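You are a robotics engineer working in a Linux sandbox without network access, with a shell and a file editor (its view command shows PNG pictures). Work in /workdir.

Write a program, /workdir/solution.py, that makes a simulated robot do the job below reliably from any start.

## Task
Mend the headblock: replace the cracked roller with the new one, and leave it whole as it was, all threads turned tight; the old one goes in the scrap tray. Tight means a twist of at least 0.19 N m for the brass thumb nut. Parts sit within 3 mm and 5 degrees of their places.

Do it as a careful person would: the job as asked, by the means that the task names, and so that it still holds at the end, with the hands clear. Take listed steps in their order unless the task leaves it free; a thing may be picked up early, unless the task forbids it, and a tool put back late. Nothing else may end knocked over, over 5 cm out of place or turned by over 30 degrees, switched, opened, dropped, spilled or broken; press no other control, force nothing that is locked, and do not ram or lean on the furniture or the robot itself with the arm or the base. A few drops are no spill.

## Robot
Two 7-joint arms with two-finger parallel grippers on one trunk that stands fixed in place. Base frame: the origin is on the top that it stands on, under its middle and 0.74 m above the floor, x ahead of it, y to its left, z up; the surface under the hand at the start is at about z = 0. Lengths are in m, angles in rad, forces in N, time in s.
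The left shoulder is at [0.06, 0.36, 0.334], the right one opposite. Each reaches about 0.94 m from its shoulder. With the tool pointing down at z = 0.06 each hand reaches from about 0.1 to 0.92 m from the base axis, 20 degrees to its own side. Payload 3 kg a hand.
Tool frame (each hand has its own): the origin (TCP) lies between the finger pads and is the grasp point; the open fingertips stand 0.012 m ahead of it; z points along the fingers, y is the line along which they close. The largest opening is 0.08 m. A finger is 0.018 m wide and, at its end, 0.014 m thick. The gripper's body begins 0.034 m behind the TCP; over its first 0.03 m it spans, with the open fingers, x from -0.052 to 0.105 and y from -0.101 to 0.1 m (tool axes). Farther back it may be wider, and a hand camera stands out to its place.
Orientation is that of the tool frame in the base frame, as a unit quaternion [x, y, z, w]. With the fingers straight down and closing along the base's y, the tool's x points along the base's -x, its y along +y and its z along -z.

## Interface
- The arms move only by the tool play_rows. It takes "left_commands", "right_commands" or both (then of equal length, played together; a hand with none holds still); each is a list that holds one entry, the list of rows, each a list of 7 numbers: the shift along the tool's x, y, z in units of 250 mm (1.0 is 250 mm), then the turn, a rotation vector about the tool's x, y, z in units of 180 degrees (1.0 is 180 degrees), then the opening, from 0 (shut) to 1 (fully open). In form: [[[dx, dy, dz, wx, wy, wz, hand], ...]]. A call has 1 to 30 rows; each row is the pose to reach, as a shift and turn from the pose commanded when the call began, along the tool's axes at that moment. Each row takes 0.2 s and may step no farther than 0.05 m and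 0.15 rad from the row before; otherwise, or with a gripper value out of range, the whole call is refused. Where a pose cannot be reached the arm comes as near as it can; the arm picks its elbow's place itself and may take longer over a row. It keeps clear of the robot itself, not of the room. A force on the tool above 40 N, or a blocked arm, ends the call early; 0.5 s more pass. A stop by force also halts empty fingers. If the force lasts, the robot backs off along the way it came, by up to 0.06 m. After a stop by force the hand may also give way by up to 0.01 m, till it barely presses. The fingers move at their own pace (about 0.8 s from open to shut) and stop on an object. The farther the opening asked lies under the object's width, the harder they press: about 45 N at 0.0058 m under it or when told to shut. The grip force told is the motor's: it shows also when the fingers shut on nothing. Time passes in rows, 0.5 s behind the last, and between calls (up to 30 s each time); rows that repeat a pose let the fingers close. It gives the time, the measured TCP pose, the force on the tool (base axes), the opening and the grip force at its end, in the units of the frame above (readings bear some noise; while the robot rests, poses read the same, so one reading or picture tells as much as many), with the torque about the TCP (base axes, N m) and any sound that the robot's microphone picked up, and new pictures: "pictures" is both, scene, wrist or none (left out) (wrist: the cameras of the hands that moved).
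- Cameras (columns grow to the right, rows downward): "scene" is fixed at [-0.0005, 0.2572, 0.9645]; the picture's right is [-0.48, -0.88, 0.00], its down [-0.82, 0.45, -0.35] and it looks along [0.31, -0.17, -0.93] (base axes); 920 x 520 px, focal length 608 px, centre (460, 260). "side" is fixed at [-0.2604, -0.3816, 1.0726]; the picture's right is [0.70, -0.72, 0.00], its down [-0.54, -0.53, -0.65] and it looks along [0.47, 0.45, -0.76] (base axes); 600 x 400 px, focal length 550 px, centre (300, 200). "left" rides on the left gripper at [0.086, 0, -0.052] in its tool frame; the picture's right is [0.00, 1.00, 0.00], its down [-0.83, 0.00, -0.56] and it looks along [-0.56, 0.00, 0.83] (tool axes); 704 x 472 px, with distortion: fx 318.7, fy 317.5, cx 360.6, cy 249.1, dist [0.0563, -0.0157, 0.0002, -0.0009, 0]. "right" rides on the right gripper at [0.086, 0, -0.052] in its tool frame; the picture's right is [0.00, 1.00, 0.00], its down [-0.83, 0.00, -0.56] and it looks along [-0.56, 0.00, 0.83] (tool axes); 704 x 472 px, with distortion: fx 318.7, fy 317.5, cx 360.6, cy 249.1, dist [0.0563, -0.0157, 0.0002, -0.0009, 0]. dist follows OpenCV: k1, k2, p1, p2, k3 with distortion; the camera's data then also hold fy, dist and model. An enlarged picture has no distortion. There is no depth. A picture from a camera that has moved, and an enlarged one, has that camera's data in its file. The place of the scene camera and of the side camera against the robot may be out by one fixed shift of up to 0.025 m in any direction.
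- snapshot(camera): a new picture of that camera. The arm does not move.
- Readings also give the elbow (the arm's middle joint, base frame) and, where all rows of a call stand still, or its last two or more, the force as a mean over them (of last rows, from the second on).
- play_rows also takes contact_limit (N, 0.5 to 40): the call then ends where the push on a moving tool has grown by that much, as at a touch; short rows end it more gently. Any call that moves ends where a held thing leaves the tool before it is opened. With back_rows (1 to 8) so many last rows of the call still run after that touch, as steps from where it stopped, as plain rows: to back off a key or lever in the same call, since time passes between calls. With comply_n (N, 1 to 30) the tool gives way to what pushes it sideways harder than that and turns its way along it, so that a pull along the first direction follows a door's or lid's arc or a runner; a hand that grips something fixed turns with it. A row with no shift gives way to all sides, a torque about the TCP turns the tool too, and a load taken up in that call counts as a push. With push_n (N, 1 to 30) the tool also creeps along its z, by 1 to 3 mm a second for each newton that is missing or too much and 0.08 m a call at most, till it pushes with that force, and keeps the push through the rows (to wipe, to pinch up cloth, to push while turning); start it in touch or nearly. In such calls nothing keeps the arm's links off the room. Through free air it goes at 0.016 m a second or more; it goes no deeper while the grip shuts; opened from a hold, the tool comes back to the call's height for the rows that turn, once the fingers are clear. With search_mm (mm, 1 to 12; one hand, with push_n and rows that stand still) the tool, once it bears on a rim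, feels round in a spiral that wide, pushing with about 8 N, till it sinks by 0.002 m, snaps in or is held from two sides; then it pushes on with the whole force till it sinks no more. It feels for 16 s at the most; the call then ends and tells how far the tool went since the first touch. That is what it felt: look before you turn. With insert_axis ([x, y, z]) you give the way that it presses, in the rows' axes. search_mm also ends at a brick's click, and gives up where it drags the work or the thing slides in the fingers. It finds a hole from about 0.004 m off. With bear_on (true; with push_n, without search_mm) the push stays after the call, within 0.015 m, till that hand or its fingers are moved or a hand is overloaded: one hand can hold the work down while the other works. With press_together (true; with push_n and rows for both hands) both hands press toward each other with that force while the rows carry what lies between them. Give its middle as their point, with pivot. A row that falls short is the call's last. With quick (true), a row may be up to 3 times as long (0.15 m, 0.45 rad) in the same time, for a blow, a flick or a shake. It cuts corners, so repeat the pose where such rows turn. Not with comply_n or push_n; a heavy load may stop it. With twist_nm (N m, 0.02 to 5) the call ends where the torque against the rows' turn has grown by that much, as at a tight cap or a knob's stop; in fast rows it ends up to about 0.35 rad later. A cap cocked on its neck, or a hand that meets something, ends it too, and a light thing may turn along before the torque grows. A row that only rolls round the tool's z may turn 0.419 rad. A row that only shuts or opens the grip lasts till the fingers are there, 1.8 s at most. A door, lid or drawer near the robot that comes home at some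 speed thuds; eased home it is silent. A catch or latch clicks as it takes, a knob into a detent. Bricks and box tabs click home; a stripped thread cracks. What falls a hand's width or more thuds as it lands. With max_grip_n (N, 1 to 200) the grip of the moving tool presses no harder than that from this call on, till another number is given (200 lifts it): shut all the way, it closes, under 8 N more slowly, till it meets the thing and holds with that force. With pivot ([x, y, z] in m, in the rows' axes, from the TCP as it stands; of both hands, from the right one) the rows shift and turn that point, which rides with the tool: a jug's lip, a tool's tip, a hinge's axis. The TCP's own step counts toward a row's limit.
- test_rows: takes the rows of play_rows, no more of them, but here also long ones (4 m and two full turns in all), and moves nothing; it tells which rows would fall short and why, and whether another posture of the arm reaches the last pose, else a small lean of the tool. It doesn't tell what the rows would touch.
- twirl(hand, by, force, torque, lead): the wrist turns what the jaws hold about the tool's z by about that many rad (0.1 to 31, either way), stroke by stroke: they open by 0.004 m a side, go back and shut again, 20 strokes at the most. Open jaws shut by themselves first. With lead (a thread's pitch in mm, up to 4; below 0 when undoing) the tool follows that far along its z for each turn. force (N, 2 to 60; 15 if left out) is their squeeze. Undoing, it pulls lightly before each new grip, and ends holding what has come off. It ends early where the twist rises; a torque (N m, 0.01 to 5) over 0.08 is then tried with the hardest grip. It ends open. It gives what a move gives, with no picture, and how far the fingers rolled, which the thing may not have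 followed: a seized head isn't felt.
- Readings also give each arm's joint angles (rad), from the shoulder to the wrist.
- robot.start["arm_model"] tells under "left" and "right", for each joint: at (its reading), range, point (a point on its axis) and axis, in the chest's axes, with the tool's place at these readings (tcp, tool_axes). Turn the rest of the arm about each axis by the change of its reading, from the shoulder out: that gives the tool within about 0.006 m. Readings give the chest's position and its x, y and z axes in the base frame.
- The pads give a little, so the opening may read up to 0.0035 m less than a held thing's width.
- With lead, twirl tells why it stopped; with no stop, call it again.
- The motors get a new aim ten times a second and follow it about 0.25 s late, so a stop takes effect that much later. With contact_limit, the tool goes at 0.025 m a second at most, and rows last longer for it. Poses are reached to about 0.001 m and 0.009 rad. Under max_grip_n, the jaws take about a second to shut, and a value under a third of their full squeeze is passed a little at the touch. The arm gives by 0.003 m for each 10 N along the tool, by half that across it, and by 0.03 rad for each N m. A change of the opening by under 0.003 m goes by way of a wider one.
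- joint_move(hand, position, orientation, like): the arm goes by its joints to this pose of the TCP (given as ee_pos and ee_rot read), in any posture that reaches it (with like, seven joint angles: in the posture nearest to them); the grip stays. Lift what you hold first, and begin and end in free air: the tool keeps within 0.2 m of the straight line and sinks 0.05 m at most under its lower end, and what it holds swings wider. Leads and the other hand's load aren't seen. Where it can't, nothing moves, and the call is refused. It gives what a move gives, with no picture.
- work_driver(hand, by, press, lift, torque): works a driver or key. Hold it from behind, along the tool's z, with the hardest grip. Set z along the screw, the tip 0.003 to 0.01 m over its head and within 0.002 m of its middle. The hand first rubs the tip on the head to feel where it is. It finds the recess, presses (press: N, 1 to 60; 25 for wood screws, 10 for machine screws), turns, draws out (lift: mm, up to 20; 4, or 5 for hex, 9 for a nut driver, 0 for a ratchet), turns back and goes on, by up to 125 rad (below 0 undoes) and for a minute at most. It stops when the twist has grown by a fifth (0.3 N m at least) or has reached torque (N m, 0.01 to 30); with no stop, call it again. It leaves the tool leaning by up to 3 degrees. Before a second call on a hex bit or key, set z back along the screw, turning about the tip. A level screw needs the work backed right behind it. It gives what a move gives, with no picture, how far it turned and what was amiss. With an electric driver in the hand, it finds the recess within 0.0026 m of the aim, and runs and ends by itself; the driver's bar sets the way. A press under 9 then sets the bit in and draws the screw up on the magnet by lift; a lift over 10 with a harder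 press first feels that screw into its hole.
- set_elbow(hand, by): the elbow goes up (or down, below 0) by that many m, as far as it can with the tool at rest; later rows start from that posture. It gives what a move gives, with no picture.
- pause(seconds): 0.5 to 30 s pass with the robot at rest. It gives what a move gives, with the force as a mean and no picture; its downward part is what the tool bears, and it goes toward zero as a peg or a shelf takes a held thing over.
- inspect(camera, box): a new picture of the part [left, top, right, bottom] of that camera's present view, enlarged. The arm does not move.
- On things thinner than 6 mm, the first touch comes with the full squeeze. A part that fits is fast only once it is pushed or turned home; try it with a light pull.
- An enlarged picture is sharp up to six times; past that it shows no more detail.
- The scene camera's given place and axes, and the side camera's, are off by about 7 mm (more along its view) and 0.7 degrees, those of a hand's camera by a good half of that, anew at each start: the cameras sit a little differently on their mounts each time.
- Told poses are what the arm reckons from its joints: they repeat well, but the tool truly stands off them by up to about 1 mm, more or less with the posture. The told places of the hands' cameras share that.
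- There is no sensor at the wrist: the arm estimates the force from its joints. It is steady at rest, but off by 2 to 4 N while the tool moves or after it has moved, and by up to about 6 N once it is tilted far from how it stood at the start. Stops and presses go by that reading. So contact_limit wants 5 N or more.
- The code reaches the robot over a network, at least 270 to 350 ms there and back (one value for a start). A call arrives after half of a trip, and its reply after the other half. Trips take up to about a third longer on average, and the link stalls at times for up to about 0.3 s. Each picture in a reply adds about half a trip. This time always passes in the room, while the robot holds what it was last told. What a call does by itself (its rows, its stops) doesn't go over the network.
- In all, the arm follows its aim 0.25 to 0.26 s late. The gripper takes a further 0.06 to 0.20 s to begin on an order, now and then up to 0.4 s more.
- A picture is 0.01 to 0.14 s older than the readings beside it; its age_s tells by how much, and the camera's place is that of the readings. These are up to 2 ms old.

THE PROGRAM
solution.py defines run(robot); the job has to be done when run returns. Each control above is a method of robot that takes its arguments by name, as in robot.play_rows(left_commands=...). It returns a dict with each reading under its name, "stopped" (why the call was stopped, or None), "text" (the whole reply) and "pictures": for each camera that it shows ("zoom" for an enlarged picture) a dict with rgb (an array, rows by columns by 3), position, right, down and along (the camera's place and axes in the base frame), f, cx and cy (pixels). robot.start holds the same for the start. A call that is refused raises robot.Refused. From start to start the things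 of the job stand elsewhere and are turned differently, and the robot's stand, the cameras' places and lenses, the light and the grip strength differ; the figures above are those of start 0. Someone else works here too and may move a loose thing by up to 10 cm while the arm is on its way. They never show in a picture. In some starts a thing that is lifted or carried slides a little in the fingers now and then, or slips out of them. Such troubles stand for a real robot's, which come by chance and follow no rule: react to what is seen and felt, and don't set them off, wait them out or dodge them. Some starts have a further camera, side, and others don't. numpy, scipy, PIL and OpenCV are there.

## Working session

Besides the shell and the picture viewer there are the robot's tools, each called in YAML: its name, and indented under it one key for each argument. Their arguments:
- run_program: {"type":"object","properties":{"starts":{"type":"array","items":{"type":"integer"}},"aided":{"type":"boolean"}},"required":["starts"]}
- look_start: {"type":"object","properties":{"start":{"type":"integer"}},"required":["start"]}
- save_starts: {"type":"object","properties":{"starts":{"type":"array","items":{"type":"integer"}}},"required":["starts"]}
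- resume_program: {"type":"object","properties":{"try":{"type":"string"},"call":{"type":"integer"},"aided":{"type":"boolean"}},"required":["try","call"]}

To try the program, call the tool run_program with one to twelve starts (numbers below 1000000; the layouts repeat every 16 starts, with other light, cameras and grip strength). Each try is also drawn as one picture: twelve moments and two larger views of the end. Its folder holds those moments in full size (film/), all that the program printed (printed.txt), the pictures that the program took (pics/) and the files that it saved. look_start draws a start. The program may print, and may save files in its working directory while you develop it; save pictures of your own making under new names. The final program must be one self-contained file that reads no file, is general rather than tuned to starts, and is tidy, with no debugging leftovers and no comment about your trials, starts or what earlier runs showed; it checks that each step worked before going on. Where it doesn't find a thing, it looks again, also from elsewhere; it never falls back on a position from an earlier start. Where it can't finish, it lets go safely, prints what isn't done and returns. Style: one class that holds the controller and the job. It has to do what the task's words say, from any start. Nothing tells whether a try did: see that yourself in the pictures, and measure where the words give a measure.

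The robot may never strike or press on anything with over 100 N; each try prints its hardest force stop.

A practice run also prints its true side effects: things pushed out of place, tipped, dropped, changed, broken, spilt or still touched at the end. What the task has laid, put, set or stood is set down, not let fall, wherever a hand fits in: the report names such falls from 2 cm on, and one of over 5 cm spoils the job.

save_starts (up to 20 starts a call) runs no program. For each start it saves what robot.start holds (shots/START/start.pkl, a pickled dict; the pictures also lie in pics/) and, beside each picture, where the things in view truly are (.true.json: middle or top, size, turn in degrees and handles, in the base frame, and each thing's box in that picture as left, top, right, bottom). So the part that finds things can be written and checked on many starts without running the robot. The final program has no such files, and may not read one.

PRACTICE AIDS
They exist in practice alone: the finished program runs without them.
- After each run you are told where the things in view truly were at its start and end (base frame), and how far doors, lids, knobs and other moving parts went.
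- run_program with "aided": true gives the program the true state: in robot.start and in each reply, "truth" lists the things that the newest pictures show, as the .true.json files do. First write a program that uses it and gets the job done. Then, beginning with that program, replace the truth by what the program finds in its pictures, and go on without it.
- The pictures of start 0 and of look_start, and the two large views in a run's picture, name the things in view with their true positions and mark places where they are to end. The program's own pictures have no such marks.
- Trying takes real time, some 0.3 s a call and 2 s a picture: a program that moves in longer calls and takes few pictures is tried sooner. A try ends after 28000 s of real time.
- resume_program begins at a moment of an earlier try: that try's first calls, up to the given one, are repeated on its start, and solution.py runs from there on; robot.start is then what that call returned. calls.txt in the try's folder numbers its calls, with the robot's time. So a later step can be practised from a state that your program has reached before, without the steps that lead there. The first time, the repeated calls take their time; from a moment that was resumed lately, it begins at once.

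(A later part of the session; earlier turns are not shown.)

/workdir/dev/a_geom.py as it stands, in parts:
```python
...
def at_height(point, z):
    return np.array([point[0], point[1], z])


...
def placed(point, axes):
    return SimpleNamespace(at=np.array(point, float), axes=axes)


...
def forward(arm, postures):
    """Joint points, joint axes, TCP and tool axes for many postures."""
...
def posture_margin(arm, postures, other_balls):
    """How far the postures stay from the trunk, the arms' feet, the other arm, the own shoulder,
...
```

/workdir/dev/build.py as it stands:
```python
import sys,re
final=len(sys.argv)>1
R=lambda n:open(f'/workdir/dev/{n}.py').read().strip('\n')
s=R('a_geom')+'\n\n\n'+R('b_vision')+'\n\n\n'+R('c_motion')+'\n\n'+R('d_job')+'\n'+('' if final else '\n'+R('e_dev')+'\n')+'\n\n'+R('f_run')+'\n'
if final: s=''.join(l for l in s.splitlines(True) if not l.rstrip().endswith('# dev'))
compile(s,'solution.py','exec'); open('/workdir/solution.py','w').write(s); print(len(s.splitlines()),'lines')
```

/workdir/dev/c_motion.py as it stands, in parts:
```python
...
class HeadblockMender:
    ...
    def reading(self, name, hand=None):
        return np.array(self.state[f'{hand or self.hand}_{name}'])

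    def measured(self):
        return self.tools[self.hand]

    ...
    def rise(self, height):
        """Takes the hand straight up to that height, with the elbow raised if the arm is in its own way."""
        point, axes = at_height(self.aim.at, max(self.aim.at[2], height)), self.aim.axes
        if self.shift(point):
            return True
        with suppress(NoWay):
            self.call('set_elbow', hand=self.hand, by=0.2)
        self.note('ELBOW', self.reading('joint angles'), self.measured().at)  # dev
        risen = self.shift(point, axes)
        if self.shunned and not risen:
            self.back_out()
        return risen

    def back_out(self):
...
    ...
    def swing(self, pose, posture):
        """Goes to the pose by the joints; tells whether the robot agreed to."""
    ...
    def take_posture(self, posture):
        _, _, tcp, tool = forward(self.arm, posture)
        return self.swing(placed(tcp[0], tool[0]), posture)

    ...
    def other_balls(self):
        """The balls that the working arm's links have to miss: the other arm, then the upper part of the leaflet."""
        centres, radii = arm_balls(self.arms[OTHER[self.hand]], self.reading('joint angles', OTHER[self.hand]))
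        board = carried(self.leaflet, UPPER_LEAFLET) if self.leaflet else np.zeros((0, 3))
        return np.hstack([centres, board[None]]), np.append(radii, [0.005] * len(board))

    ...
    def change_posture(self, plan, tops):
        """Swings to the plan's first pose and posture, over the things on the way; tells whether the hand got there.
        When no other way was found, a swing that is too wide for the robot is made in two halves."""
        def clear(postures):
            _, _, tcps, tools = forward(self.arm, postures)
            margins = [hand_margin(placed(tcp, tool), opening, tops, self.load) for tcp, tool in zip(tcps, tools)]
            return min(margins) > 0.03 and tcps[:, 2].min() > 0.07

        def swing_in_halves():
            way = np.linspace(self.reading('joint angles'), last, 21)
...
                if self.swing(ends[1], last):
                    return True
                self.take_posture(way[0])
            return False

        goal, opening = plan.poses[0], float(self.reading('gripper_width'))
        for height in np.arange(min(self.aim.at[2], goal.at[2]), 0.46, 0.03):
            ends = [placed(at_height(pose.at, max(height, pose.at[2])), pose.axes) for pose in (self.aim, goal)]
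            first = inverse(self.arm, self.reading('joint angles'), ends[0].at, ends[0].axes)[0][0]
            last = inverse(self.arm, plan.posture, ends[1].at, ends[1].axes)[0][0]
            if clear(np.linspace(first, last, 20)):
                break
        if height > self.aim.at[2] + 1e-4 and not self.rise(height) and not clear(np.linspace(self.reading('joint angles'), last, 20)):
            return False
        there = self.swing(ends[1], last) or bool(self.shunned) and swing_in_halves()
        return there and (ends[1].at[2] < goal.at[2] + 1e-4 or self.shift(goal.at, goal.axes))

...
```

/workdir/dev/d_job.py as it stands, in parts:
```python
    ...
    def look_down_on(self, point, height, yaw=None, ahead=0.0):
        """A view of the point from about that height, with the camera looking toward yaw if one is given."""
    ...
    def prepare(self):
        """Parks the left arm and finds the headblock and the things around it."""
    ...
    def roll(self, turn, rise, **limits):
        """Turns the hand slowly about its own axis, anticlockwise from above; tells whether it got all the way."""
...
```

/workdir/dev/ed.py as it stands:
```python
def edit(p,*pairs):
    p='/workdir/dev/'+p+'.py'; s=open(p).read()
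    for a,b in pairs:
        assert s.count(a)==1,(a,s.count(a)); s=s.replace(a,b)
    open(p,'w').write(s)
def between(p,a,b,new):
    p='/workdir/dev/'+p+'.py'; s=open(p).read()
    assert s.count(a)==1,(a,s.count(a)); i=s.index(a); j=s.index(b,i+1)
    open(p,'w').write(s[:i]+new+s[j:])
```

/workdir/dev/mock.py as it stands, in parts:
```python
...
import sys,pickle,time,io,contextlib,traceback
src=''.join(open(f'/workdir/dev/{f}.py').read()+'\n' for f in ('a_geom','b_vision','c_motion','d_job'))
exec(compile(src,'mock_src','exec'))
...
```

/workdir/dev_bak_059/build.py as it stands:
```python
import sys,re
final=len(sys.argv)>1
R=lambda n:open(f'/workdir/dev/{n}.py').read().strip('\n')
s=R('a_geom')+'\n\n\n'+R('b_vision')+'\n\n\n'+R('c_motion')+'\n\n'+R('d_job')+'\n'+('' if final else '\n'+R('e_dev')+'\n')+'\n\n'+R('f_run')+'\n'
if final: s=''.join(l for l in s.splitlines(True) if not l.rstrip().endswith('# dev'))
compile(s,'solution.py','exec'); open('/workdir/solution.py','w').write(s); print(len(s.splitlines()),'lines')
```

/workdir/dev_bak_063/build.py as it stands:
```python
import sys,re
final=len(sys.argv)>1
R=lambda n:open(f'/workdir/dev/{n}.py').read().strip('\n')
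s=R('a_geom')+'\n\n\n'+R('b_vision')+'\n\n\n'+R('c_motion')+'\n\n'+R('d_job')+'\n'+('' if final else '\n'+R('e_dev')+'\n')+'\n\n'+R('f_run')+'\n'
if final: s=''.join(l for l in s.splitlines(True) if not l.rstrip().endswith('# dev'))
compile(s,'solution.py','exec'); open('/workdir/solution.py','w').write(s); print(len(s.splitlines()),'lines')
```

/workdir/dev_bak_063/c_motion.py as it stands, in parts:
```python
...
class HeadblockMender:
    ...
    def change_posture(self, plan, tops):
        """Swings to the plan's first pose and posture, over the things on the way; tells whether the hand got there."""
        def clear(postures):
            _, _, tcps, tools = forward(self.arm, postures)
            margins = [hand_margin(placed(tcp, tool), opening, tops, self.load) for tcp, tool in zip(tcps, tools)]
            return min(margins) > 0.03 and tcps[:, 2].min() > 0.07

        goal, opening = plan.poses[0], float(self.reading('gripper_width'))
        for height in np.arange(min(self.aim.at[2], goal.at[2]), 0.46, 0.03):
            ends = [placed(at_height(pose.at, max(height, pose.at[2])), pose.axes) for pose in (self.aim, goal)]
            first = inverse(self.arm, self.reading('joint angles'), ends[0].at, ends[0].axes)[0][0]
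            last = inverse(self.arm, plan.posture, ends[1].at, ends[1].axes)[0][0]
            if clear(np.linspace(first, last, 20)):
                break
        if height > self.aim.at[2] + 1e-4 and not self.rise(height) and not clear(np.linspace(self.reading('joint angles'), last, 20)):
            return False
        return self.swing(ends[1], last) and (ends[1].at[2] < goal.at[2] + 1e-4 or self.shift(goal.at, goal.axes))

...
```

```bash
cd /workdir && cat dev/xp dev/x2.py dev/e_dev.py; sed -n 1,20p dev/xb.py
```

```text
#!/bin/bash
cd /workdir; python3 dev/build.py >/dev/null; cat solution.py dev/xb.py dev/x2.py > tmp/s.py; cp tmp/s.py solution.py
def run(robot):
    m = restore(robot, '059_start279', 69)
    part = m.parts[0]
    m.find(part, [m.look()])
    for tag, deep, push, step in [('pre1', 0.001, 0, 0.003), ('push4', 0, 4, 0.003), ('pre2', 0.002, 0, 0.003), ('pre0.3', 0.0003, 0, 0.003)]:
        for _ in range(4):
            pose = part.pose
            way = np.array([0.274, 0.087, pose.at[2]]) - pose.at
            way = 0.036 * way / np.linalg.norm(way)
            m.openings[m.hand] = 0.0
            press, _ = m.approach([placed(pose.at + (0.007 + FINGERTIP) * UP, pointing_down(np.pi))], part, 0.03)
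            m.lower(press, 0.014, 0.003)
            start = raised(m.aim, -deep)
            limits = {'push_n': push} if push else {'max_grip_n': 38}
            ok = m.play([start] * (6 if push else 2) + glide(start, placed(start.at + way, start.axes), step), touching=True, **limits)
            force, z = m.reading('wrist_force'), m.measured().at[2]
            m.aims[m.hand] = m.measured()
            m.openings[m.hand] = 0.04
            m.play(glide(m.aim, raised(m.aim, 0.02), 0.01), [0.0] * 2 + [0.0] * 5)
            m.openings[m.hand] = 0.05
            m.shift(m.aim.at + 0.08 * UP)
            part.pose = placed(pose.at + way / 2, pose.axes)
            m.find(part, [m.look()])
            print(tag, ok, force, 'z %.1f aim %.1f' % (z * 1e3, start.at[2] * 1e3), 'moved', (part.pose.at - pose.at) * 1e3, flush=True)

    def note(self, *what):  # dev
        np.set_printoptions(precision=4, suppress=True, linewidth=200)  # dev
        with open('log.txt', 'a') as log:  # dev
            print('%.1f' % self.state['time_s'], *what, file=log)  # dev

    def record(self):  # dev
        import pickle  # dev
        keep = {key: value for key, value in self.__dict__.items() if key not in ('robot', 'views', 'state', 'arms')}  # dev
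        keep['empty'] = np.packbits(self.empty)  # dev
        keep['state'] = {key: value for key, value in self.state.items() if key not in ('pictures', 'arm_model', 'text')}  # dev
        with open('states.pkl', 'ab') as out:  # dev
            pickle.dump(keep, out)  # dev

    def true(self, part, pose):  # dev
        things = [thing for thing in self.state.get('truth', []) if thing['name'].endswith(part.name) and 'centre' in thing]  # dev
        return 'true off %s' % (1e3 * min((pose.at - thing['centre'] for thing in things), key=np.linalg.norm)).round(1) if things else ''  # dev

def bare(robot,layout,hand='right',opening=0.0):
    import pickle
    m=HeadblockMender.__new__(HeadblockMender)
    st=pickle.load(open(f'/workdir/shots/{layout}/start.pkl','rb'))
    m.robot=robot; m.state=robot.start; m.hand=hand
    m.arms={h:read_arm(st,h) for h in SIDE}
    m.aims={h:m.measured(h) for h in SIDE}; m.openings={h:opening for h in SIDE}; m.held=None; m.doubt={h:1 for h in SIDE}
    np.set_printoptions(precision=2,suppress=True,linewidth=200)
    return m

def restore(robot,run,n):
    """the controller as it was at look n of a dev run (resume at the n-th snapshot call)"""
    import pickle
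    S=[]
    with open(f'/workdir/runs/{run}/states.pkl','rb') as f:
        with suppress(EOFError):
            while True: S.append(pickle.load(f))
    st=[s for s in S if s['shot']==n][0]
    m=HeadblockMender.__new__(HeadblockMender); m.squeeze=None; m.bumps=np.zeros((0,3)); m.offsets={h:np.zeros(3) for h in SIDE}; m.camera_log={h:[] for h in SIDE}; m.__dict__.update(st); m.robot=robot; m.views=[]
```

```bash
cd /workdir && cat > dev/x2.py <<'E'
def run(robot):
    m = HeadblockMender(robot)
    m.prepare()
    m.shunned = 'right'
    tops = m.tops()
    for a, b in [([1.61, 0.308, -0.465, 2.06, 0.188, 0.814, 1.9], [-0.103, 0.379, 1.38, 2.332, -0.526, 0.807, -3.5]),
                 ([2.083, -0.771, -2.009, 2.394, -1.165, 0.757, -2.195], [0.804, 0.418, 0.411, 2.14, -0.277, 0.633, -1.757])]:
        for q in (a, b):
            _, _, tcp, tool = forward(m.arm, np.array(q))
            plan = SimpleNamespace(poses=[placed(at_height(tcp[0], max(tcp[0, 2], 0.14)), tool[0])], posture=np.array(q))
            print('change', m.change_posture(plan, tops), m.reading('joint angles'), m.measured().at, flush=True)
    m.look_down_on(m.block.at, 0.12)
    for way in (1, -1):
        ok = m.roll(way * 6, 0)
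        print('rolled', ok, m.reading('joint angles'), m.measured().at)
        m.back_out()
        print('backed', m.reading('joint angles'), m.measured().at, m.measured().axes[:, 2], flush=True)
        m.look_down_on(m.block.at, 0.12)
        print('again', m.reading('joint angles'), m.measured().at, flush=True)
E
dev/xp
```

```text
(no output)
```

run_program:
  starts: [0]
  aided: true

```text
start 0: the program ran to its end; ended at 106 s after 49 calls; force stops 0; side effects: none; picture: runs/064_start0/film.png
truly, at the start (base frame, m): headblock middle [0.311, 0.155, 0.035], turned -96.0 degrees; new roller middle [0.209, 0.159, 0.01], turned -91.0 degrees; head cover middle [0.311, 0.155, 0.053], turned -96.0 degrees; brass thumb nut middle [0.319, 0.233, 0.065], turned -96.0 degrees; brass thumb nut middle [0.303, 0.078, 0.065], turned -96.0 degrees; cracked roller middle [0.296, 0.121, 0.034], turned -96.0 degrees; scrap tray top [0.183, -0.045, 0.004], turned -176.0 degrees; headblock leaflet middle [0.501, 0.133, 0.133], turned -88.0 degrees; green tile block middle [0.51, 0.46, 0.048], turned 89.0 degrees; green tour shirt middle [0.293, 0.591, 0.032], its own corners (two of the hem, then the upper outer ends) [[0.214, 0.587, 0.001], [0.286, 0.595, 0.001], [0.342, 0.493, 0.001], [0.238, 0.668, 0.001]], the middle of its top edge [0.377, 0.569, 0.005], 20% lying open; step three key middle [0.477, 0.789, 0.123], slid to -0.0 (shut 0.0, open 0.003); step two key middle [0.435, 0.789, 0.123], slid to -0.0 (shut 0.0, open 0.003); step four key middle [0.519, 0.789, 0.123], slid to -0.0 (shut 0.0, open 0.003); step one key middle [0.393, 0.789, 0.123], slid to -0.0 (shut 0.0, open 0.003); step five key middle [0.561, 0.789, 0.123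], slid to -0.0 (shut 0.0, open 0.003); step six key middle [0.603, 0.789, 0.123], slid to -0.0 (shut 0.0, open 0.003)
truly, at the end (base frame, m): headblock middle [0.311, 0.155, 0.035], turned -96.0 degrees; new roller middle [0.209, 0.159, 0.01], turned -91.0 degrees; head cover middle [0.311, 0.155, 0.053], turned -96.0 degrees; brass thumb nut middle [0.319, 0.233, 0.065], turned -96.0 degrees; brass thumb nut middle [0.303, 0.078, 0.065], turned -96.0 degrees; cracked roller middle [0.296, 0.121, 0.034], turned -96.0 degrees; scrap tray top [0.183, -0.045, 0.004], turned -176.0 degrees; headblock leaflet middle [0.501, 0.133, 0.133], turned -88.0 degrees; green spares tray middle [0.22, 0.361, 0.006], turned -78.0 degrees; scrap tray middle [0.183, -0.045, 0.014], turned -176.0 degrees; green tile block middle [0.51, 0.46, 0.048], turned 89.0 degrees; green tour shirt middle [0.293, 0.591, 0.032], its own corners (two of the hem, then the upper outer ends) [[0.214, 0.587, 0.001], [0.286, 0.595, 0.001], [0.342, 0.493, 0.001], [0.238, 0.668, 0.001]], the middle of its top edge [0.377, 0.569, 0.005], 20% lying open; step five key middle [0.561, 0.789, 0.123], slid to -0.0 (shut 0.0, open 0.003); step six key middle [0.603, 0.789, 0.123], slid to -0.0 (shut 0.0, open 0.003)
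truly, parts that move: step three key slides from 0 (shut) to 3 (open) mm: -0 at the start, -0 to -0 on the way, -0 at the end; step two key slides from 0 (shut) to 3 (open) mm: -0 at the start, -0 to -0 on the way, -0 at the end; step four key slides from 0 (shut) to 3 (open) mm: -0 at the start, -0 to -0 on the way, -0 at the end; step one key slides from 0 (shut) to 3 (open) mm: -0 at the start, -0 to -0 on the way, -0 at the end; step five key slides from 0 (shut) to 3 (open) mm: -0 at the start, -0 to -0 on the way, -0 at the end; step six key slides from 0 (shut) to 3 (open) mm: -0 at the start, -0 to -0 on the way, -0 at the end
change True [ 1.532  0.297 -0.382  2.059  0.155  0.815  1.922] [0.2928 0.1785 0.201 ]
change True [-0.12   0.417  1.401  2.328 -0.571  0.824 -3.466] [0.2093 0.1238 0.2013]
change True [ 1.904 -0.679 -1.768  2.431 -0.972  0.838 -2.304] [ 0.5194 -0.2698  0.1395]
change True [ 0.785  0.382  0.436  2.142 -0.258  0.668 -1.768] [0.2565 0.1757 0.1406]
rolled False [-0.127  1.546  1.543  2.026 -1.566  1.532 -3.641] [0.3115 0.1555 0.1198]
backed [ 0.075  1.337  1.538  1.826 -1.358  1.728 -3.438] [0.3089 0.1689 0.1659] [ 0.0818 -0.2302 -0.9697]
again [ 0.696  0.433  0.419  2.129 -0.291  0.634  1.843] [0.3103 0.1555 0.1202]
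rolled False [ 2.227  0.902 -1.183  2.056  1.061  0.988  2.066] [0.311  0.1556 0.1205]
backed [ 1.997  0.66  -1.136  2.056  1.218  1.152  1.881] [0.3417 0.1511 0.1726] [-0.3172  0.2944 -0.9015]
again [ 0.654  0.44   0.461  2.128 -0.319  0.641 -3.375] [0.311  0.1555 0.1197]
```

```bash
cd /workdir && grep -v sight runs/064_start0/log.txt | cut -c1-200 | tail -22; grep joint_move runs/064_start0/calls.txt; python3 dev/build.py && python3 dev/undef.py
```

```text
21.9 look 4 [0.3167 0.1509 0.2101] [ 0.7 -0.2]
21.9 plan 0 margin 0.130 room 0.044 [0.3296 0.1482 0.125 ] yaw -6 lean 0.00
24.9 look 5 [0.33   0.1481 0.1254] [ 0.7 -0.2]
24.9 plan 0 margin 0.130 room 0.080 [0.3046 0.1509 0.15  ] yaw 54 lean 0.00
29.0 look 6 [0.305  0.1509 0.1505] [ 0.8 -0.2]
29.0 plan 0 margin 0.113 room 0.066 [0.3081 0.1566 0.14  ] yaw 114 lean 0.00
33.1 look 7 [0.3091 0.1571 0.1402] [ 0.8 -0. ]
33.1 plan 0 margin 0.106 room 0.044 [0.294  0.1548 0.125 ] yaw 174 lean 0.00
37.2 look 8 [0.2943 0.1552 0.1248] [ 0.8 -0.1]
37.2 plan 0 margin 0.127 room 0.102 [0.3178 0.1603 0.2   ] yaw 174 lean 0.00
40.0 look 9 [0.3177 0.1612 0.1999] [ 0.7 -0.1]
40.0 MOUNT [ 0.0973  0.2936 -0.4815] [4.8392 4.3718 4.7678] [0.9298 0.838  0.897  0.798  0.921  0.9291] [0.9286 0.8413 0.8918 0.8868 0.9192 0.9261] [0.3112 0.1556 0.    ]
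67.7 plan 54 margin 0.082 room 0.037 [0.3112 0.1556 0.12  ] yaw 180 lean 0.00
69.4 look 10 [0.3106 0.1557 0.12  ] [ 0.7 -0.1]
75.7 stop None [0.3115 0.1555 0.1198] [0.3111 0.1556 0.12  ] [-1.   0.9 -1.7]
77.4 BACKOUT [ 0.075  1.337  1.538  1.826 -1.358  1.728 -3.438] [0.3089 0.1689 0.1659] [ 0.0818 -0.2302 -0.9697]
77.4 plan 99 margin 0.049 room 0.039 [0.3112 0.1556 0.12  ] yaw -30 lean 0.00
88.4 look 11 [0.3103 0.1555 0.1202] [ 0.7 -0.1]
92.0 stop None [0.311  0.1556 0.1205] [0.3109 0.1556 0.12  ] [-0.7  0.4 -1.5]
93.7 BACKOUT [ 1.997  0.66  -1.136  2.056  1.218  1.152  1.881] [0.3417 0.1511 0.1726] [-0.3172  0.2944 -0.9015]
93.7 plan 81 margin 0.049 room 0.050 [0.3112 0.1556 0.12  ] yaw -90 lean 0.00
105.2 look 12 [0.311  0.1555 0.1197] [ 0.7 -0.1]
2 3.5 s joint_move
31 48.6 s joint_move
32 56.9 s joint_move
33 63.0 s joint_move
34 67.7 s joint_move
39 77.4 s joint_move
41 87.0 s joint_move
45 93.7 s joint_move
47 103.8 s joint_move
1951 lines
undefined set()
no attr {'__dict__'}
unused methods {'mend', '__init__'}
unused {'run'}
```

```bash
cd /workdir && python3 - <<'E'
import sys; sys.path.insert(0,'dev')
from ed import *
edit('c_motion',
("""tells whether the hand got there.
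        When no other way was found, a swing that is too wide for the robot is made in two halves.\"\"\"
""","""tells whether the hand got there.\"\"\"
"""),
("""        def swing_in_halves():
            way = np.linspace(self.reading('joint angles'), last, 21)
            if clear(way) and posture_margin(self.arm, way, self.other_balls()).min() > -0.004 and self.take_posture(way[10]):
                if self.swing(ends[1], last):
                    return True
                self.take_posture(way[0])
            return False

""",""),
("""        there = self.swing(ends[1], last) or bool(self.shunned) and swing_in_halves()
        return there and (ends""","""        return self.swing(ends[1], last) and (ends"""))
E
python3 dev/build.py && python3 dev/undef.py && diff dev_bak_063/c_motion.py dev/c_motion.py; REAL=1 python3 dev/mock.py 3 4 | cut -c1-200
```

```text
1941 lines
undefined set()
no attr {'__dict__'}
unused methods {'__init__', 'mend'}
unused {'run'}
168c168,180
<         return self.shift(point, axes)
---
>         risen = self.shift(point, axes)
>         if self.shunned and not risen:
>             self.back_out()
>         return risen
> 
>     def back_out(self):
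>         """Raises the hand by a short move of the joints that takes them off their ends and away from the robot's body."""
>         postures = self.reading('joint angles') + 0.2 * np.array(list(product((-1, 0, 1), repeat=7)))
>         _, _, tcps, tools = forward(self.arm, postures)
>         scores = np.minimum(posture_margin(self.arm, postures, self.other_balls()), 0.04)
>         scores -= 0.5 * apart(tcps, self.measured().at) + 0.1 * tools[:, 2, 2]
>         self.take_posture(postures[np.where(tcps[:, 2] > self.measured().at[2] + 0.04, scores, -np.inf).argmax()])
>         self.note('BACKOUT', self.reading('joint angles'), self.measured().at, self.measured().axes[:, 2])  # dev
199a212,215
>     def take_posture(self, posture):
>         _, _, tcp, tool = forward(self.arm, posture)
>         return self.swing(placed(tcp[0], tool[0]), posture)
> 
301,304d316
<         def take(posture):
<             _, _, tcp, tool = forward(self.arm, posture)
<             return self.swing(placed(tcp[0], tool[0]), posture)
< 
306c318
<         if not (self.rise(0.4) and take(parked)):
---
>         if not (self.rise(0.4) and self.take_posture(parked)):
310,311c322,323
<             take(upright)
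<             take(parked)
---
>             self.take_posture(upright)
>             self.take_posture(parked)
3 OK  block 0.236 0.025 -87 roller [0.066 0.143 0.01 ] swings [6, 6, 6, 6] hands 6 short 0 nosw 2 drawn 0 elb 0 {} [] 0 15s
```

run_program:
  starts: [292,293,294,295,296,297,298,299,300,301,302,303]

```text
start 292: the program ran to its end; ended at 1014 s after 438 calls; force stops 0; side effects: none; picture: runs/065_start292/film.png
truly, at the start (base frame, m): headblock middle [0.337, -0.009, 0.035], turned -89.0 degrees; new roller middle [0.235, 0.133, 0.01], turned -106.0 degrees; head cover middle [0.337, -0.009, 0.053], turned -89.0 degrees; brass thumb nut middle [0.337, 0.069, 0.065], turned -89.0 degrees; brass thumb nut middle [0.338, -0.087, 0.065], turned -89.0 degrees; cracked roller middle [0.326, -0.045, 0.034], turned -89.0 degrees; scrap tray top [0.147, -0.086, 0.004], turned -61.0 degrees; headblock leaflet middle [0.543, -0.045, 0.133], turned -86.0 degrees; green tile block middle [0.56, 0.36, 0.048], turned 89.0 degrees; red tour shirt middle [0.337, -0.469, 0.032], its own corners (two of the hem, then the upper outer ends) [[0.416, -0.465, 0.001], [0.344, -0.473, 0.001], [0.288, -0.371, 0.001], [0.392, -0.546, 0.001]], the middle of its top edge [0.253, -0.447, 0.005], 20% lying open; red pedal plug middle [0.593, -0.59, -0.005], turned 92.0 degrees; green spares tray middle [0.326, 0.263, 0.006], turned -107.0 degrees; yellow pedal plug middle [0.593, -0.607, -0.005], turned -125.0 degrees
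truly, at the end (base frame, m): headblock middle [0.338, -0.01, 0.035], turned -89.0 degrees; new roller middle [0.327, -0.046, 0.034], turned -142.0 degrees; head cover middle [0.339, -0.009, 0.052], turned -89.0 degrees; brass thumb nut middle [0.337, 0.068, 0.065], turned -59.0 degrees; brass thumb nut middle [0.339, -0.088, 0.065], turned -165.0 degrees; cracked roller middle [0.148, -0.085, 0.014], turned 112.0 degrees; scrap tray top [0.147, -0.086, 0.004], turned -61.0 degrees; scrap tray middle [0.147, -0.086, 0.014], turned -61.0 degrees; green spares tray middle [0.326, 0.263, 0.006], turned -107.0 degrees; headblock leaflet middle [0.543, -0.045, 0.133], turned -86.0 degrees
truly, parts that move: step eight key slides from 0 (shut) to 3 (open) mm: -0 at the start, -0 to -0 on the way, -0 at the end; step four key slides from 0 (shut) to 3 (open) mm: -0 at the start, -0 to -0 on the way, -0 at the end; step five key slides from 0 (shut) to 3 (open) mm: -0 at the start, -0 to -0 on the way, -0 at the end; step three key slides from 0 (shut) to 3 (open) mm: -0 at the start, -0 to -0 on the way, -0 at the end; step six key slides from 0 (shut) to 3 (open) mm: -0 at the start, -0 to -0 on the way, -0 at the end; step two key slides from 0 (shut) to 3 (open) mm: -0 at the start, -0 to -0 on the way, -0 at the end; step one key slides from 0 (shut) to 3 (open) mm: -0 at the start, -0 to -0 on the way, -0 at the end
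The nut bears a twist of 0.41 N m.
The nut bears a twist of 0.37 N m.
The headblock is mended.

start 293: the program ran to its end; ended at 1054 s after 445 calls; force stops 0; side effects: none; picture: runs/065_start293/film.png
truly, at the start (base frame, m): headblock middle [0.216, 0.125, 0.035], turned -92.0 degrees; new roller middle [0.229, 0.34, 0.014], turned 18.0 degrees; head cover middle [0.216, 0.125, 0.053], turned -92.0 degrees; brass thumb nut middle [0.219, 0.203, 0.065], turned -92.0 degrees; brass thumb nut middle [0.214, 0.047, 0.065], turned -92.0 degrees; cracked roller middle [0.204, 0.089, 0.034], turned -92.0 degrees; scrap tray top [0.229, -0.089, 0.004], turned -65.0 degrees; green tour shirt middle [0.343, 0.591, 0.032], its own corners (two of the hem, then the upper outer ends) [[0.264, 0.587, 0.001], [0.336, 0.595, 0.001], [0.392, 0.493, 0.001], [0.288, 0.668, 0.001]], the middle of its top edge [0.427, 0.569, 0.005], 20% lying open; headblock leaflet middle [0.463, 0.12, 0.133], turned -84.0 degrees; fifth c synthesiser key middle [0.275, 0.795, 0.124], turned to -0.0 degrees (shut 0.0, open 4.0); fourth b synthesiser key middle [0.253, 0.789, 0.124], turned to -0.0 degrees (shut 0.0, open 4.0); step one key middle [0.443, 0.789, 0.123], slid to -0.0 (shut 0.0, open 0.003); green tile block middle [0.56, 0.46, 0.048], turned 89.0 degrees; step two key middle [0.485, 0.789, 0.123], slid to -0.0 (shut 0.0, open 0.003); plectrum tin middle [0.14, 0.5, 0.008], turned -87.0 degrees; green spares tray middle [0.265, 0.34, 0.006], turned -90.0 degrees
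truly, at the end (base frame, m): headblock middle [0.217, 0.124, 0.035], turned -91.0 degrees; new roller middle [0.205, 0.088, 0.034], turned -18.0 degrees; head cover middle [0.217, 0.125, 0.052], turned -90.0 degrees; brass thumb nut middle [0.218, 0.202, 0.065], turned -54.0 degrees; brass thumb nut middle [0.217, 0.046, 0.065], turned -79.0 degrees; cracked roller middle [0.229, -0.087, 0.014], turned 4.0 degrees; scrap tray top [0.229, -0.089, 0.004], turned -65.0 degrees; scrap tray middle [0.229, -0.089, 0.014], turned -65.0 degrees; headblock leaflet middle [0.463, 0.12, 0.133], turned -84.0 degrees; red tour shirt middle [0.337, -0.369, 0.032], its own corners (two of the hem, then the upper outer ends) [[0.416, -0.365, 0.001], [0.344, -0.373, 0.001], [0.288, -0.271, 0.001], [0.392, -0.446, 0.001]], the middle of its top edge [0.253, -0.347, 0.005], 20% lying open; green tile block middle [0.56, 0.46, 0.048], turned 89.0 degrees; step four key middle [0.569, 0.789, 0.123], slid to -0.0 (shut 0.0, open 0.003)
truly, parts that move: fifth c synthesiser key turns from 0 (shut) to 4 (open) degrees: -0 at the start, -0 to -0 on the way, -0 at the end; fourth b synthesiser key turns from 0 (shut) to 4 (open) degrees: -0 at the start, -0 to -0 on the way, -0 at the end; step one key slides from 0 (shut) to 3 (open) mm: -0 at the start, -0 to -0 on the way, -0 at the end; step two key slides from 0 (shut) to 3 (open) mm: -0 at the start, -0 to -0 on the way, -0 at the end; step three key slides from 0 (shut) to 3 (open) mm: -0 at the start, -0 to -0 on the way, -0 at the end; step four key slides from 0 (shut) to 3 (open) mm: -0 at the start, -0 to -0 on the way, -0 at the end
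take off the first nut: the nut slipped out of the fingers.
The nut bears a twist of 0.42 N m.
The nut bears a twist of 0.49 N m.
The headblock is mended.

start 294: the program ran to its end; ended at 1135 s after 477 calls; force stops 0; side effects: none; picture: runs/065_start294/film.png
truly, at the start (base frame, m): headblock middle [0.165, 0.107, 0.035], turned -70.0 degrees; new roller middle [0.288, 0.086, 0.01], turned 168.0 degrees; head cover middle [0.165, 0.107, 0.053], turned -70.0 degrees; brass thumb nut middle [0.138, 0.18, 0.065], turned -70.0 degrees; brass thumb nut middle [0.191, 0.033, 0.065], turned -70.0 degrees; cracked roller middle [0.166, 0.069, 0.034], turned -70.0 degrees; scrap tray top [0.285, -0.171, 0.004], turned -78.0 degrees; headblock leaflet middle [0.533, 0.051, 0.133], turned -110.0 degrees; green tile block middle [0.56, 0.41, 0.048], turned 89.0 degrees; green tour shirt middle [0.343, 0.541, 0.032], its own corners (two of the hem, then the upper outer ends) [[0.264, 0.537, 0.001], [0.336, 0.545, 0.001], [0.392, 0.443, 0.001], [0.288, 0.618, 0.001]], the middle of its top edge [0.427, 0.519, 0.005], 20% lying open; step two key middle [0.485, 0.739, 0.123], slid to -0.0 (shut 0.0, open 0.003); step three key middle [0.527, 0.739, 0.123], slid to -0.0 (shut 0.0, open 0.003); step four key middle [0.569, 0.739, 0.123], slid to -0.0 (shut 0.0, open 0.003); step five key middle [0.611, 0.739, 0.123], slid to -0.0 (shut 0.0, open 0.003); step six key middle [0.653, 0.739, 0.123], slid to -0.0 (shut 0.0, open 0.003); step seven key middle [0.695, 0.739, 0.123], slid to -0.0 (shut 0.0, open 0.003)
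truly, at the end (base frame, m): headblock middle [0.165, 0.104, 0.035], turned -69.0 degrees; new roller middle [0.167, 0.067, 0.034], turned 111.0 degrees; head cover middle [0.164, 0.105, 0.052], turned -69.0 degrees; brass thumb nut middle [0.137, 0.177, 0.065], turned 133.0 degrees; brass thumb nut middle [0.194, 0.032, 0.065], turned -76.0 degrees; cracked roller middle [0.289, -0.168, 0.014], turned -55.0 degrees; scrap tray top [0.285, -0.171, 0.004], turned -78.0 degrees; scrap tray middle [0.285, -0.171, 0.014], turned -78.0 degrees; red tour shirt middle [0.337, -0.419, 0.032], its own corners (two of the hem, then the upper outer ends) [[0.416, -0.415, 0.001], [0.344, -0.423, 0.001], [0.288, -0.321, 0.001], [0.392, -0.496, 0.001]], the middle of its top edge [0.253, -0.397, 0.005], 20% lying open; headblock leaflet middle [0.533, 0.051, 0.133], turned -110.0 degrees; step four key middle [0.569, 0.739, 0.123], slid to -0.0 (shut 0.0, open 0.003); step five key middle [0.611, 0.739, 0.123], slid to -0.0 (shut 0.0, open 0.003); step three key middle [0.527, 0.739, 0.123], slid to -0.0 (shut 0.0, open 0.003); step six key middle [0.653, 0.739, 0.123], slid to -0.0 (shut 0.0, open 0.003); step two key middle [0.485, 0.739, 0.123], slid to -0.0 (shut 0.0, open 0.003); step seven key middle [0.695, 0.739, 0.123], slid to -0.0 (shut 0.0, open 0.003)
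truly, parts that move: step two key slides from 0 (shut) to 3 (open) mm: -0 at the start, -0 to -0 on the way, -0 at the end; step three key slides from 0 (shut) to 3 (open) mm: -0 at the start, -0 to -0 on the way, -0 at the end; step four key slides from 0 (shut) to 3 (open) mm: -0 at the start, -0 to -0 on the way, -0 at the end; step five key slides from 0 (shut) to 3 (open) mm: -0 at the start, -0 to -0 on the way, -0 at the end; step six key slides from 0 (shut) to 3 (open) mm: -0 at the start, -0 to -0 on the way, -0 at the end; step seven key slides from 0 (shut) to 3 (open) mm: -0 at the start, -0 to -0 on the way, -0 at the end
The nut bears a twist of 0.39 N m.
The nut bears a twist of 0.40 N m.
The headblock is mended.

start 295: the program ran to its end; ended at 1282 s after 576 calls; force stops 0; side effects: none; picture: runs/065_start295/film.png
truly, at the start (base frame, m): headblock middle [0.165, 0.152, 0.035], turned -85.0 degrees; new roller middle [0.357, 0.175, 0.01], turned -49.0 degrees; head cover middle [0.165, 0.152, 0.053], turned -85.0 degrees; brass thumb nut middle [0.158, 0.23, 0.065], turned -85.0 degrees; brass thumb nut middle [0.172, 0.074, 0.065], turned -85.0 degrees; cracked roller middle [0.156, 0.115, 0.034], turned -85.0 degrees; scrap tray top [0.32, -0.002, 0.004], turned 0.0 degrees; headblock leaflet middle [0.541, 0.1, 0.133], turned -98.0 degrees; green tour shirt middle [0.343, 0.591, 0.032], its own corners (two of the hem, then the upper outer ends) [[0.264, 0.587, 0.001], [0.336, 0.595, 0.001], [0.392, 0.493, 0.001], [0.288, 0.668, 0.001]], the middle of its top edge [0.427, 0.569, 0.005], 20% lying open; step one key middle [0.443, 0.789, 0.123], slid to -0.0 (shut 0.0, open 0.003); fifth c synthesiser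 key middle [0.275, 0.795, 0.124], turned to -0.0 degrees (shut 0.0, open 4.0); step two key middle [0.485, 0.789, 0.123], slid to -0.0 (shut 0.0, open 0.003); step three key middle [0.527, 0.789, 0.123], slid to -0.0 (shut 0.0, open 0.003); green tile block middle [0.56, 0.46, 0.048], turned 89.0 degrees; fourth f synthesiser key middle [0.179, 0.789, 0.124], turned to -0.0 degrees (shut 0.0, open 4.0); step four key middle [0.569, 0.789, 0.123], slid to -0.0 (shut 0.0, open 0.003)
truly, at the end (base frame, m): headblock middle [0.165, 0.152, 0.035], turned -85.0 degrees; new roller middle [0.156, 0.116, 0.034], turned -78.0 degrees; head cover middle [0.165, 0.153, 0.052], turned -85.0 degrees; brass thumb nut middle [0.158, 0.23, 0.065], turned 159.0 degrees; brass thumb nut middle [0.171, 0.075, 0.065], turned -130.0 degrees; cracked roller middle [0.321, 0.0, 0.014], turned -137.0 degrees; scrap tray top [0.319, -0.002, 0.004], turned 0.0 degrees; scrap tray middle [0.319, -0.002, 0.014], turned 0.0 degrees; headblock leaflet middle [0.541, 0.1, 0.133], turned -98.0 degrees; red tour shirt middle [0.337, -0.369, 0.032], its own corners (two of the hem, then the upper outer ends) [[0.416, -0.365, 0.001], [0.344, -0.373, 0.001], [0.288, -0.271, 0.001], [0.392, -0.446, 0.001]], the middle of its top edge [0.253, -0.347, 0.005], 20% lying open; green spares tray middle [0.318, 0.375, 0.006], turned -88.0 degrees; green tile block middle [0.56, 0.46, 0.048], turned 89.0 degrees; step four key middle [0.569, 0.789, 0.123], slid to -0.0 (shut 0.0, open 0.003)
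truly, parts that move: step one key slides from 0 (shut) to 3 (open) mm: -0 at the start, -0 to -0 on the way, -0 at the end; fifth c synthesiser key turns from 0 (shut) to 4 (open) degrees: -0 at the start, -0 to -0 on the way, -0 at the end; step two key slides from 0 (shut) to 3 (open) mm: -0 at the start, -0 to -0 on the way, -0 at the end; step three key slides from 0 (shut) to 3 (open) mm: -0 at the start, -0 to -0 on the way, -0 at the end; fourth f synthesiser key turns from 0 (shut) to 4 (open) degrees: -0 at the start, -0 to -0 on the way, -0 at the end; step four key slides from 0 (shut) to 3 (open) mm: -0 at the start, -0 to -0 on the way, -0 at the end
The nut bears a twist of 0.45 N m.
The nut bears a twist of 0.36 N m.
The headblock is mended.

start 296: the program ran to its end; ended at 938 s after 406 calls; force stops 0; side effects: none; picture: runs/065_start296/film.png
truly, at the start (base frame, m): headblock middle [0.211, 0.114, 0.035], turned -103.0 degrees; new roller middle [0.362, 0.259, 0.01], turned 106.0 degrees; head cover middle [0.211, 0.114, 0.053], turned -103.0 degrees; brass thumb nut middle [0.229, 0.19, 0.065], turned -103.0 degrees; brass thumb nut middle [0.193, 0.038, 0.065], turned -103.0 degrees; cracked roller middle [0.191, 0.082, 0.034], turned -103.0 degrees; scrap tray top [0.29, -0.085, 0.004], turned -99.0 degrees; headblock leaflet middle [0.557, 0.076, 0.133], turned -100.0 degrees; green tile block middle [0.56, 0.46, 0.048], turned 89.0 degrees; green tour shirt middle [0.343, 0.591, 0.032], its own corners (two of the hem, then the upper outer ends) [[0.264, 0.587, 0.001], [0.336, 0.595, 0.001], [0.392, 0.493, 0.001], [0.288, 0.668, 0.001]], the middle of its top edge [0.427, 0.569, 0.005], 20% lying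 open; step two key middle [0.485, 0.789, 0.123], slid to -0.0 (shut 0.0, open 0.003); step one key middle [0.443, 0.789, 0.123], slid to -0.0 (shut 0.0, open 0.003); step three key middle [0.527, 0.789, 0.123], slid to -0.0 (shut 0.0, open 0.003); step four key middle [0.569, 0.789, 0.123], slid to -0.0 (shut 0.0, open 0.003); step five key middle [0.611, 0.789, 0.123], slid to -0.0 (shut 0.0, open 0.003); step six key middle [0.653, 0.789, 0.123], slid to -0.0 (shut 0.0, open 0.003)
truly, at the end (base frame, m): headblock middle [0.211, 0.114, 0.035], turned -103.0 degrees; new roller middle [0.191, 0.082, 0.034], turned 174.0 degrees; head cover middle [0.21, 0.114, 0.052], turned -103.0 degrees; brass thumb nut middle [0.229, 0.19, 0.065], turned -73.0 degrees; brass thumb nut middle [0.193, 0.038, 0.065], turned 170.0 degrees; cracked roller middle [0.291, -0.083, 0.014], turned -26.0 degrees; scrap tray top [0.29, -0.085, 0.004], turned -99.0 degrees; scrap tray middle [0.29, -0.085, 0.014], turned -99.0 degrees; headblock leaflet middle [0.557, 0.076, 0.133], turned -100.0 degrees; red tour shirt middle [0.337, -0.369, 0.032], its own corners (two of the hem, then the upper outer ends) [[0.416, -0.365, 0.001], [0.344, -0.373, 0.001], [0.288, -0.271, 0.001], [0.392, -0.446, 0.001]], the middle of its top edge [0.253, -0.347, 0.005], 20% lying open; green tile block middle [0.56, 0.46, 0.048], turned 89.0 degrees; red pedal lead middle [0.305, -0.491, -0.009]; step four key middle [0.569, 0.789, 0.123], slid to -0.0 (shut 0.0, open 0.003)
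truly, parts that move: step two key slides from 0 (shut) to 3 (open) mm: -0 at the start, -0 to -0 on the way, -0 at the end; step one key slides from 0 (shut) to 3 (open) mm: -0 at the start, -0 to -0 on the way, -0 at the end; step three key slides from 0 (shut) to 3 (open) mm: -0 at the start, -0 to -0 on the way, -0 at the end; step four key slides from 0 (shut) to 3 (open) mm: -0 at the start, -0 to -0 on the way, -0 at the end; step five key slides from 0 (shut) to 3 (open) mm: -0 at the start, -0 to -0 on the way, -0 at the end; step six key slides from 0 (shut) to 3 (open) mm: -0 at the start, -0 to -0 on the way, -0 at the end
The nut bears a twist of 0.35 N m.
The nut bears a twist of 0.41 N m.
The headblock is mended.

start 297: the program ran to its end; ended at 1215 s after 535 calls; force stops 0; side effects: none; picture: runs/065_start297/film.png
truly, at the start (base frame, m): headblock middle [0.164, 0.01, 0.035], turned -73.0 degrees; new roller middle [0.145, 0.182, 0.01], turned -7.0 degrees; head cover middle [0.164, 0.01, 0.053], turned -73.0 degrees; brass thumb nut middle [0.141, 0.085, 0.065], turned -73.0 degrees; brass thumb nut middle [0.186, -0.064, 0.065], turned -73.0 degrees; cracked roller middle [0.162, -0.028, 0.034], turned -73.0 degrees; scrap tray top [0.325, -0.205, 0.004], turned -84.0 degrees; headblock leaflet middle [0.547, -0.083, 0.133], turned -78.0 degrees; green tile block middle [0.56, 0.36, 0.048], turned 89.0 degrees; scrap tray middle [0.325, -0.205, 0.014], turned -84.0 degrees; green spares tray middle [0.295, 0.221, 0.006], turned -93.0 degrees; red tour shirt middle [0.337, -0.469, 0.032], its own corners (two of the hem, then the upper outer ends) [[0.416, -0.465, 0.001], [0.344, -0.473, 0.001], [0.288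, -0.371, 0.001], [0.392, -0.546, 0.001]], the middle of its top edge [0.253, -0.447, 0.005], 20% lying open; red pedal plug middle [0.593, -0.59, -0.005], turned 92.0 degrees
truly, at the end (base frame, m): headblock middle [0.164, 0.011, 0.035], turned -74.0 degrees; new roller middle [0.162, -0.027, 0.034], turned 13.0 degrees; head cover middle [0.164, 0.012, 0.052], turned -73.0 degrees; brass thumb nut middle [0.142, 0.086, 0.065], turned 178.0 degrees; brass thumb nut middle [0.186, -0.064, 0.065], turned -68.0 degrees; cracked roller middle [0.325, -0.203, 0.014], turned -86.0 degrees; scrap tray top [0.325, -0.205, 0.004], turned -84.0 degrees; scrap tray middle [0.325, -0.205, 0.014], turned -84.0 degrees; headblock leaflet middle [0.547, -0.083, 0.133], turned -78.0 degrees; red tour shirt middle [0.337, -0.469, 0.032], its own corners (two of the hem, then the upper outer ends) [[0.416, -0.465, 0.001], [0.344, -0.473, 0.001], [0.288, -0.371, 0.001], [0.392, -0.546, 0.001]], the middle of its top edge [0.253, -0.447, 0.005], 20% lying open; red pedal lead middle [0.305, -0.591, -0.009]; yellow pedal lead middle [0.305, -0.607, -0.009]
truly, parts that move: step four key slides from 0 (shut) to 3 (open) mm: -0 at the start, -0 to -0 on the way, -0 at the end; step five key slides from 0 (shut) to 3 (open) mm: -0 at the start, -0 to -0 on the way, -0 at the end; step three key slides from 0 (shut) to 3 (open) mm: -0 at the start, -0 to -0 on the way, -0 at the end; step six key slides from 0 (shut) to 3 (open) mm: -0 at the start, -0 to -0 on the way, -0 at the end; step two key slides from 0 (shut) to 3 (open) mm: -0 at the start, -0 to -0 on the way, -0 at the end; step seven key slides from 0 (shut) to 3 (open) mm: -0 at the start, -0 to -0 on the way, -0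 at the end; step one key slides from 0 (shut) to 3 (open) mm: -0 at the start, -0 to -0 on the way, -0 at the end; step eight key slides from 0 (shut) to 3 (open) mm: -0 at the start, -0 to -0 on the way, -0 at the end
The nut bears a twist of 0.38 N m.
The nut bears a twist of 0.41 N m.
The headblock is mended.

start 298: the program ran to its end; ended at 1059 s after 480 calls; force stops 0; side effects: none; picture: runs/065_start298/film.png
truly, at the start (base frame, m): headblock middle [0.215, 0.032, 0.035], turned -118.0 degrees; new roller middle [0.262, 0.188, 0.01], turned 5.0 degrees; head cover middle [0.215, 0.032, 0.053], turned -118.0 degrees; brass thumb nut middle [0.252, 0.101, 0.065], turned -118.0 degrees; brass thumb nut middle [0.179, -0.037, 0.065], turned -118.0 degrees; cracked roller middle [0.188, 0.005, 0.034], turned -118.0 degrees; scrap tray top [0.283, -0.187, 0.004], turned -76.0 degrees; green tile block middle [0.51, 0.41, 0.048], turned 89.0 degrees; headblock leaflet middle [0.459, 0.142, 0.133], turned -80.0 degrees; green tour shirt middle [0.293, 0.541, 0.032], its own corners (two of the hem, then the upper outer ends) [[0.214, 0.537, 0.001], [0.286, 0.545, 0.001], [0.342, 0.443, 0.001], [0.238, 0.618, 0.001]], the middle of its top edge [0.377, 0.519, 0.005], 20% lying open; green spares tray middle [0.23, 0.307, 0.006], turned -108.0 degrees; step five key middle [0.561, 0.739, 0.123], slid to -0.0 (shut 0.0, open 0.003); step six key middle [0.603, 0.739, 0.123], slid to -0.0 (shut 0.0, open 0.003); step four key middle [0.519, 0.739, 0.123], slid to -0.0 (shut 0.0, open 0.003); step seven key middle [0.645, 0.739, 0.123], slid to -0.0 (shut 0.0, open 0.003)
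truly, at the end (base frame, m): headblock middle [0.216, 0.03, 0.035], turned -117.0 degrees; new roller middle [0.19, 0.004, 0.034], turned -157.0 degrees; head cover middle [0.216, 0.031, 0.052], turned -116.0 degrees; brass thumb nut middle [0.251, 0.1, 0.065], turned -133.0 degrees; brass thumb nut middle [0.182, -0.04, 0.065], turned 121.0 degrees; cracked roller middle [0.283, -0.185, 0.014], turned -92.0 degrees; scrap tray top [0.283, -0.188, 0.004], turned -76.0 degrees; scrap tray middle [0.283, -0.188, 0.014], turned -76.0 degrees; red tour shirt middle [0.287, -0.419, 0.032], its own corners (two of the hem, then the upper outer ends) [[0.366, -0.415, 0.001], [0.294, -0.423, 0.001], [0.238, -0.321, 0.001], [0.342, -0.496, 0.001]], the middle of its top edge [0.203, -0.397, 0.005], 20% lying open; headblock leaflet middle [0.459, 0.142, 0.133], turned -80.0 degrees; red pedal lead middle [0.255, -0.541, -0.009]; yellow pedal lead middle [0.255, -0.557, -0.009]; green pedal lead middle [0.255, -0.573, -0.009]; blue pedal lead middle [0.255, -0.59, -0.009]
truly, parts that move: step five key slides from 0 (shut) to 3 (open) mm: -0 at the start, -0 to -0 on the way, -0 at the end; step six key slides from 0 (shut) to 3 (open) mm: -0 at the start, -0 to -0 on the way, -0 at the end; step four key slides from 0 (shut) to 3 (open) mm: -0 at the start, -0 to -0 on the way, -0 at the end; step seven key slides from 0 (shut) to 3 (open) mm: -0 at the start, -0 to -0 on the way, -0 at the end; step three key slides from 0 (shut) to 3 (open) mm: -0 at the start, -0 to -0 on the way, -0 at the end; step eight key slides from 0 (shut) to 3 (open) mm: -0 at the start, -0 to -0 on the way, -0 at the end; step two key slides from 0 (shut) to 3 (open) mm: -0 at the start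, -0 to -0 on the way, -0 at the end
The nut bears a twist of 0.46 N m.
do up the second nut: the nut now lies out of easy reach.
The nut bears a twist of 0.37 N m.
The headblock is mended.

start 299: the program ran to its end; ended at 1028 s after 441 calls; force stops 0; side effects: none; picture: runs/065_start299/film.png
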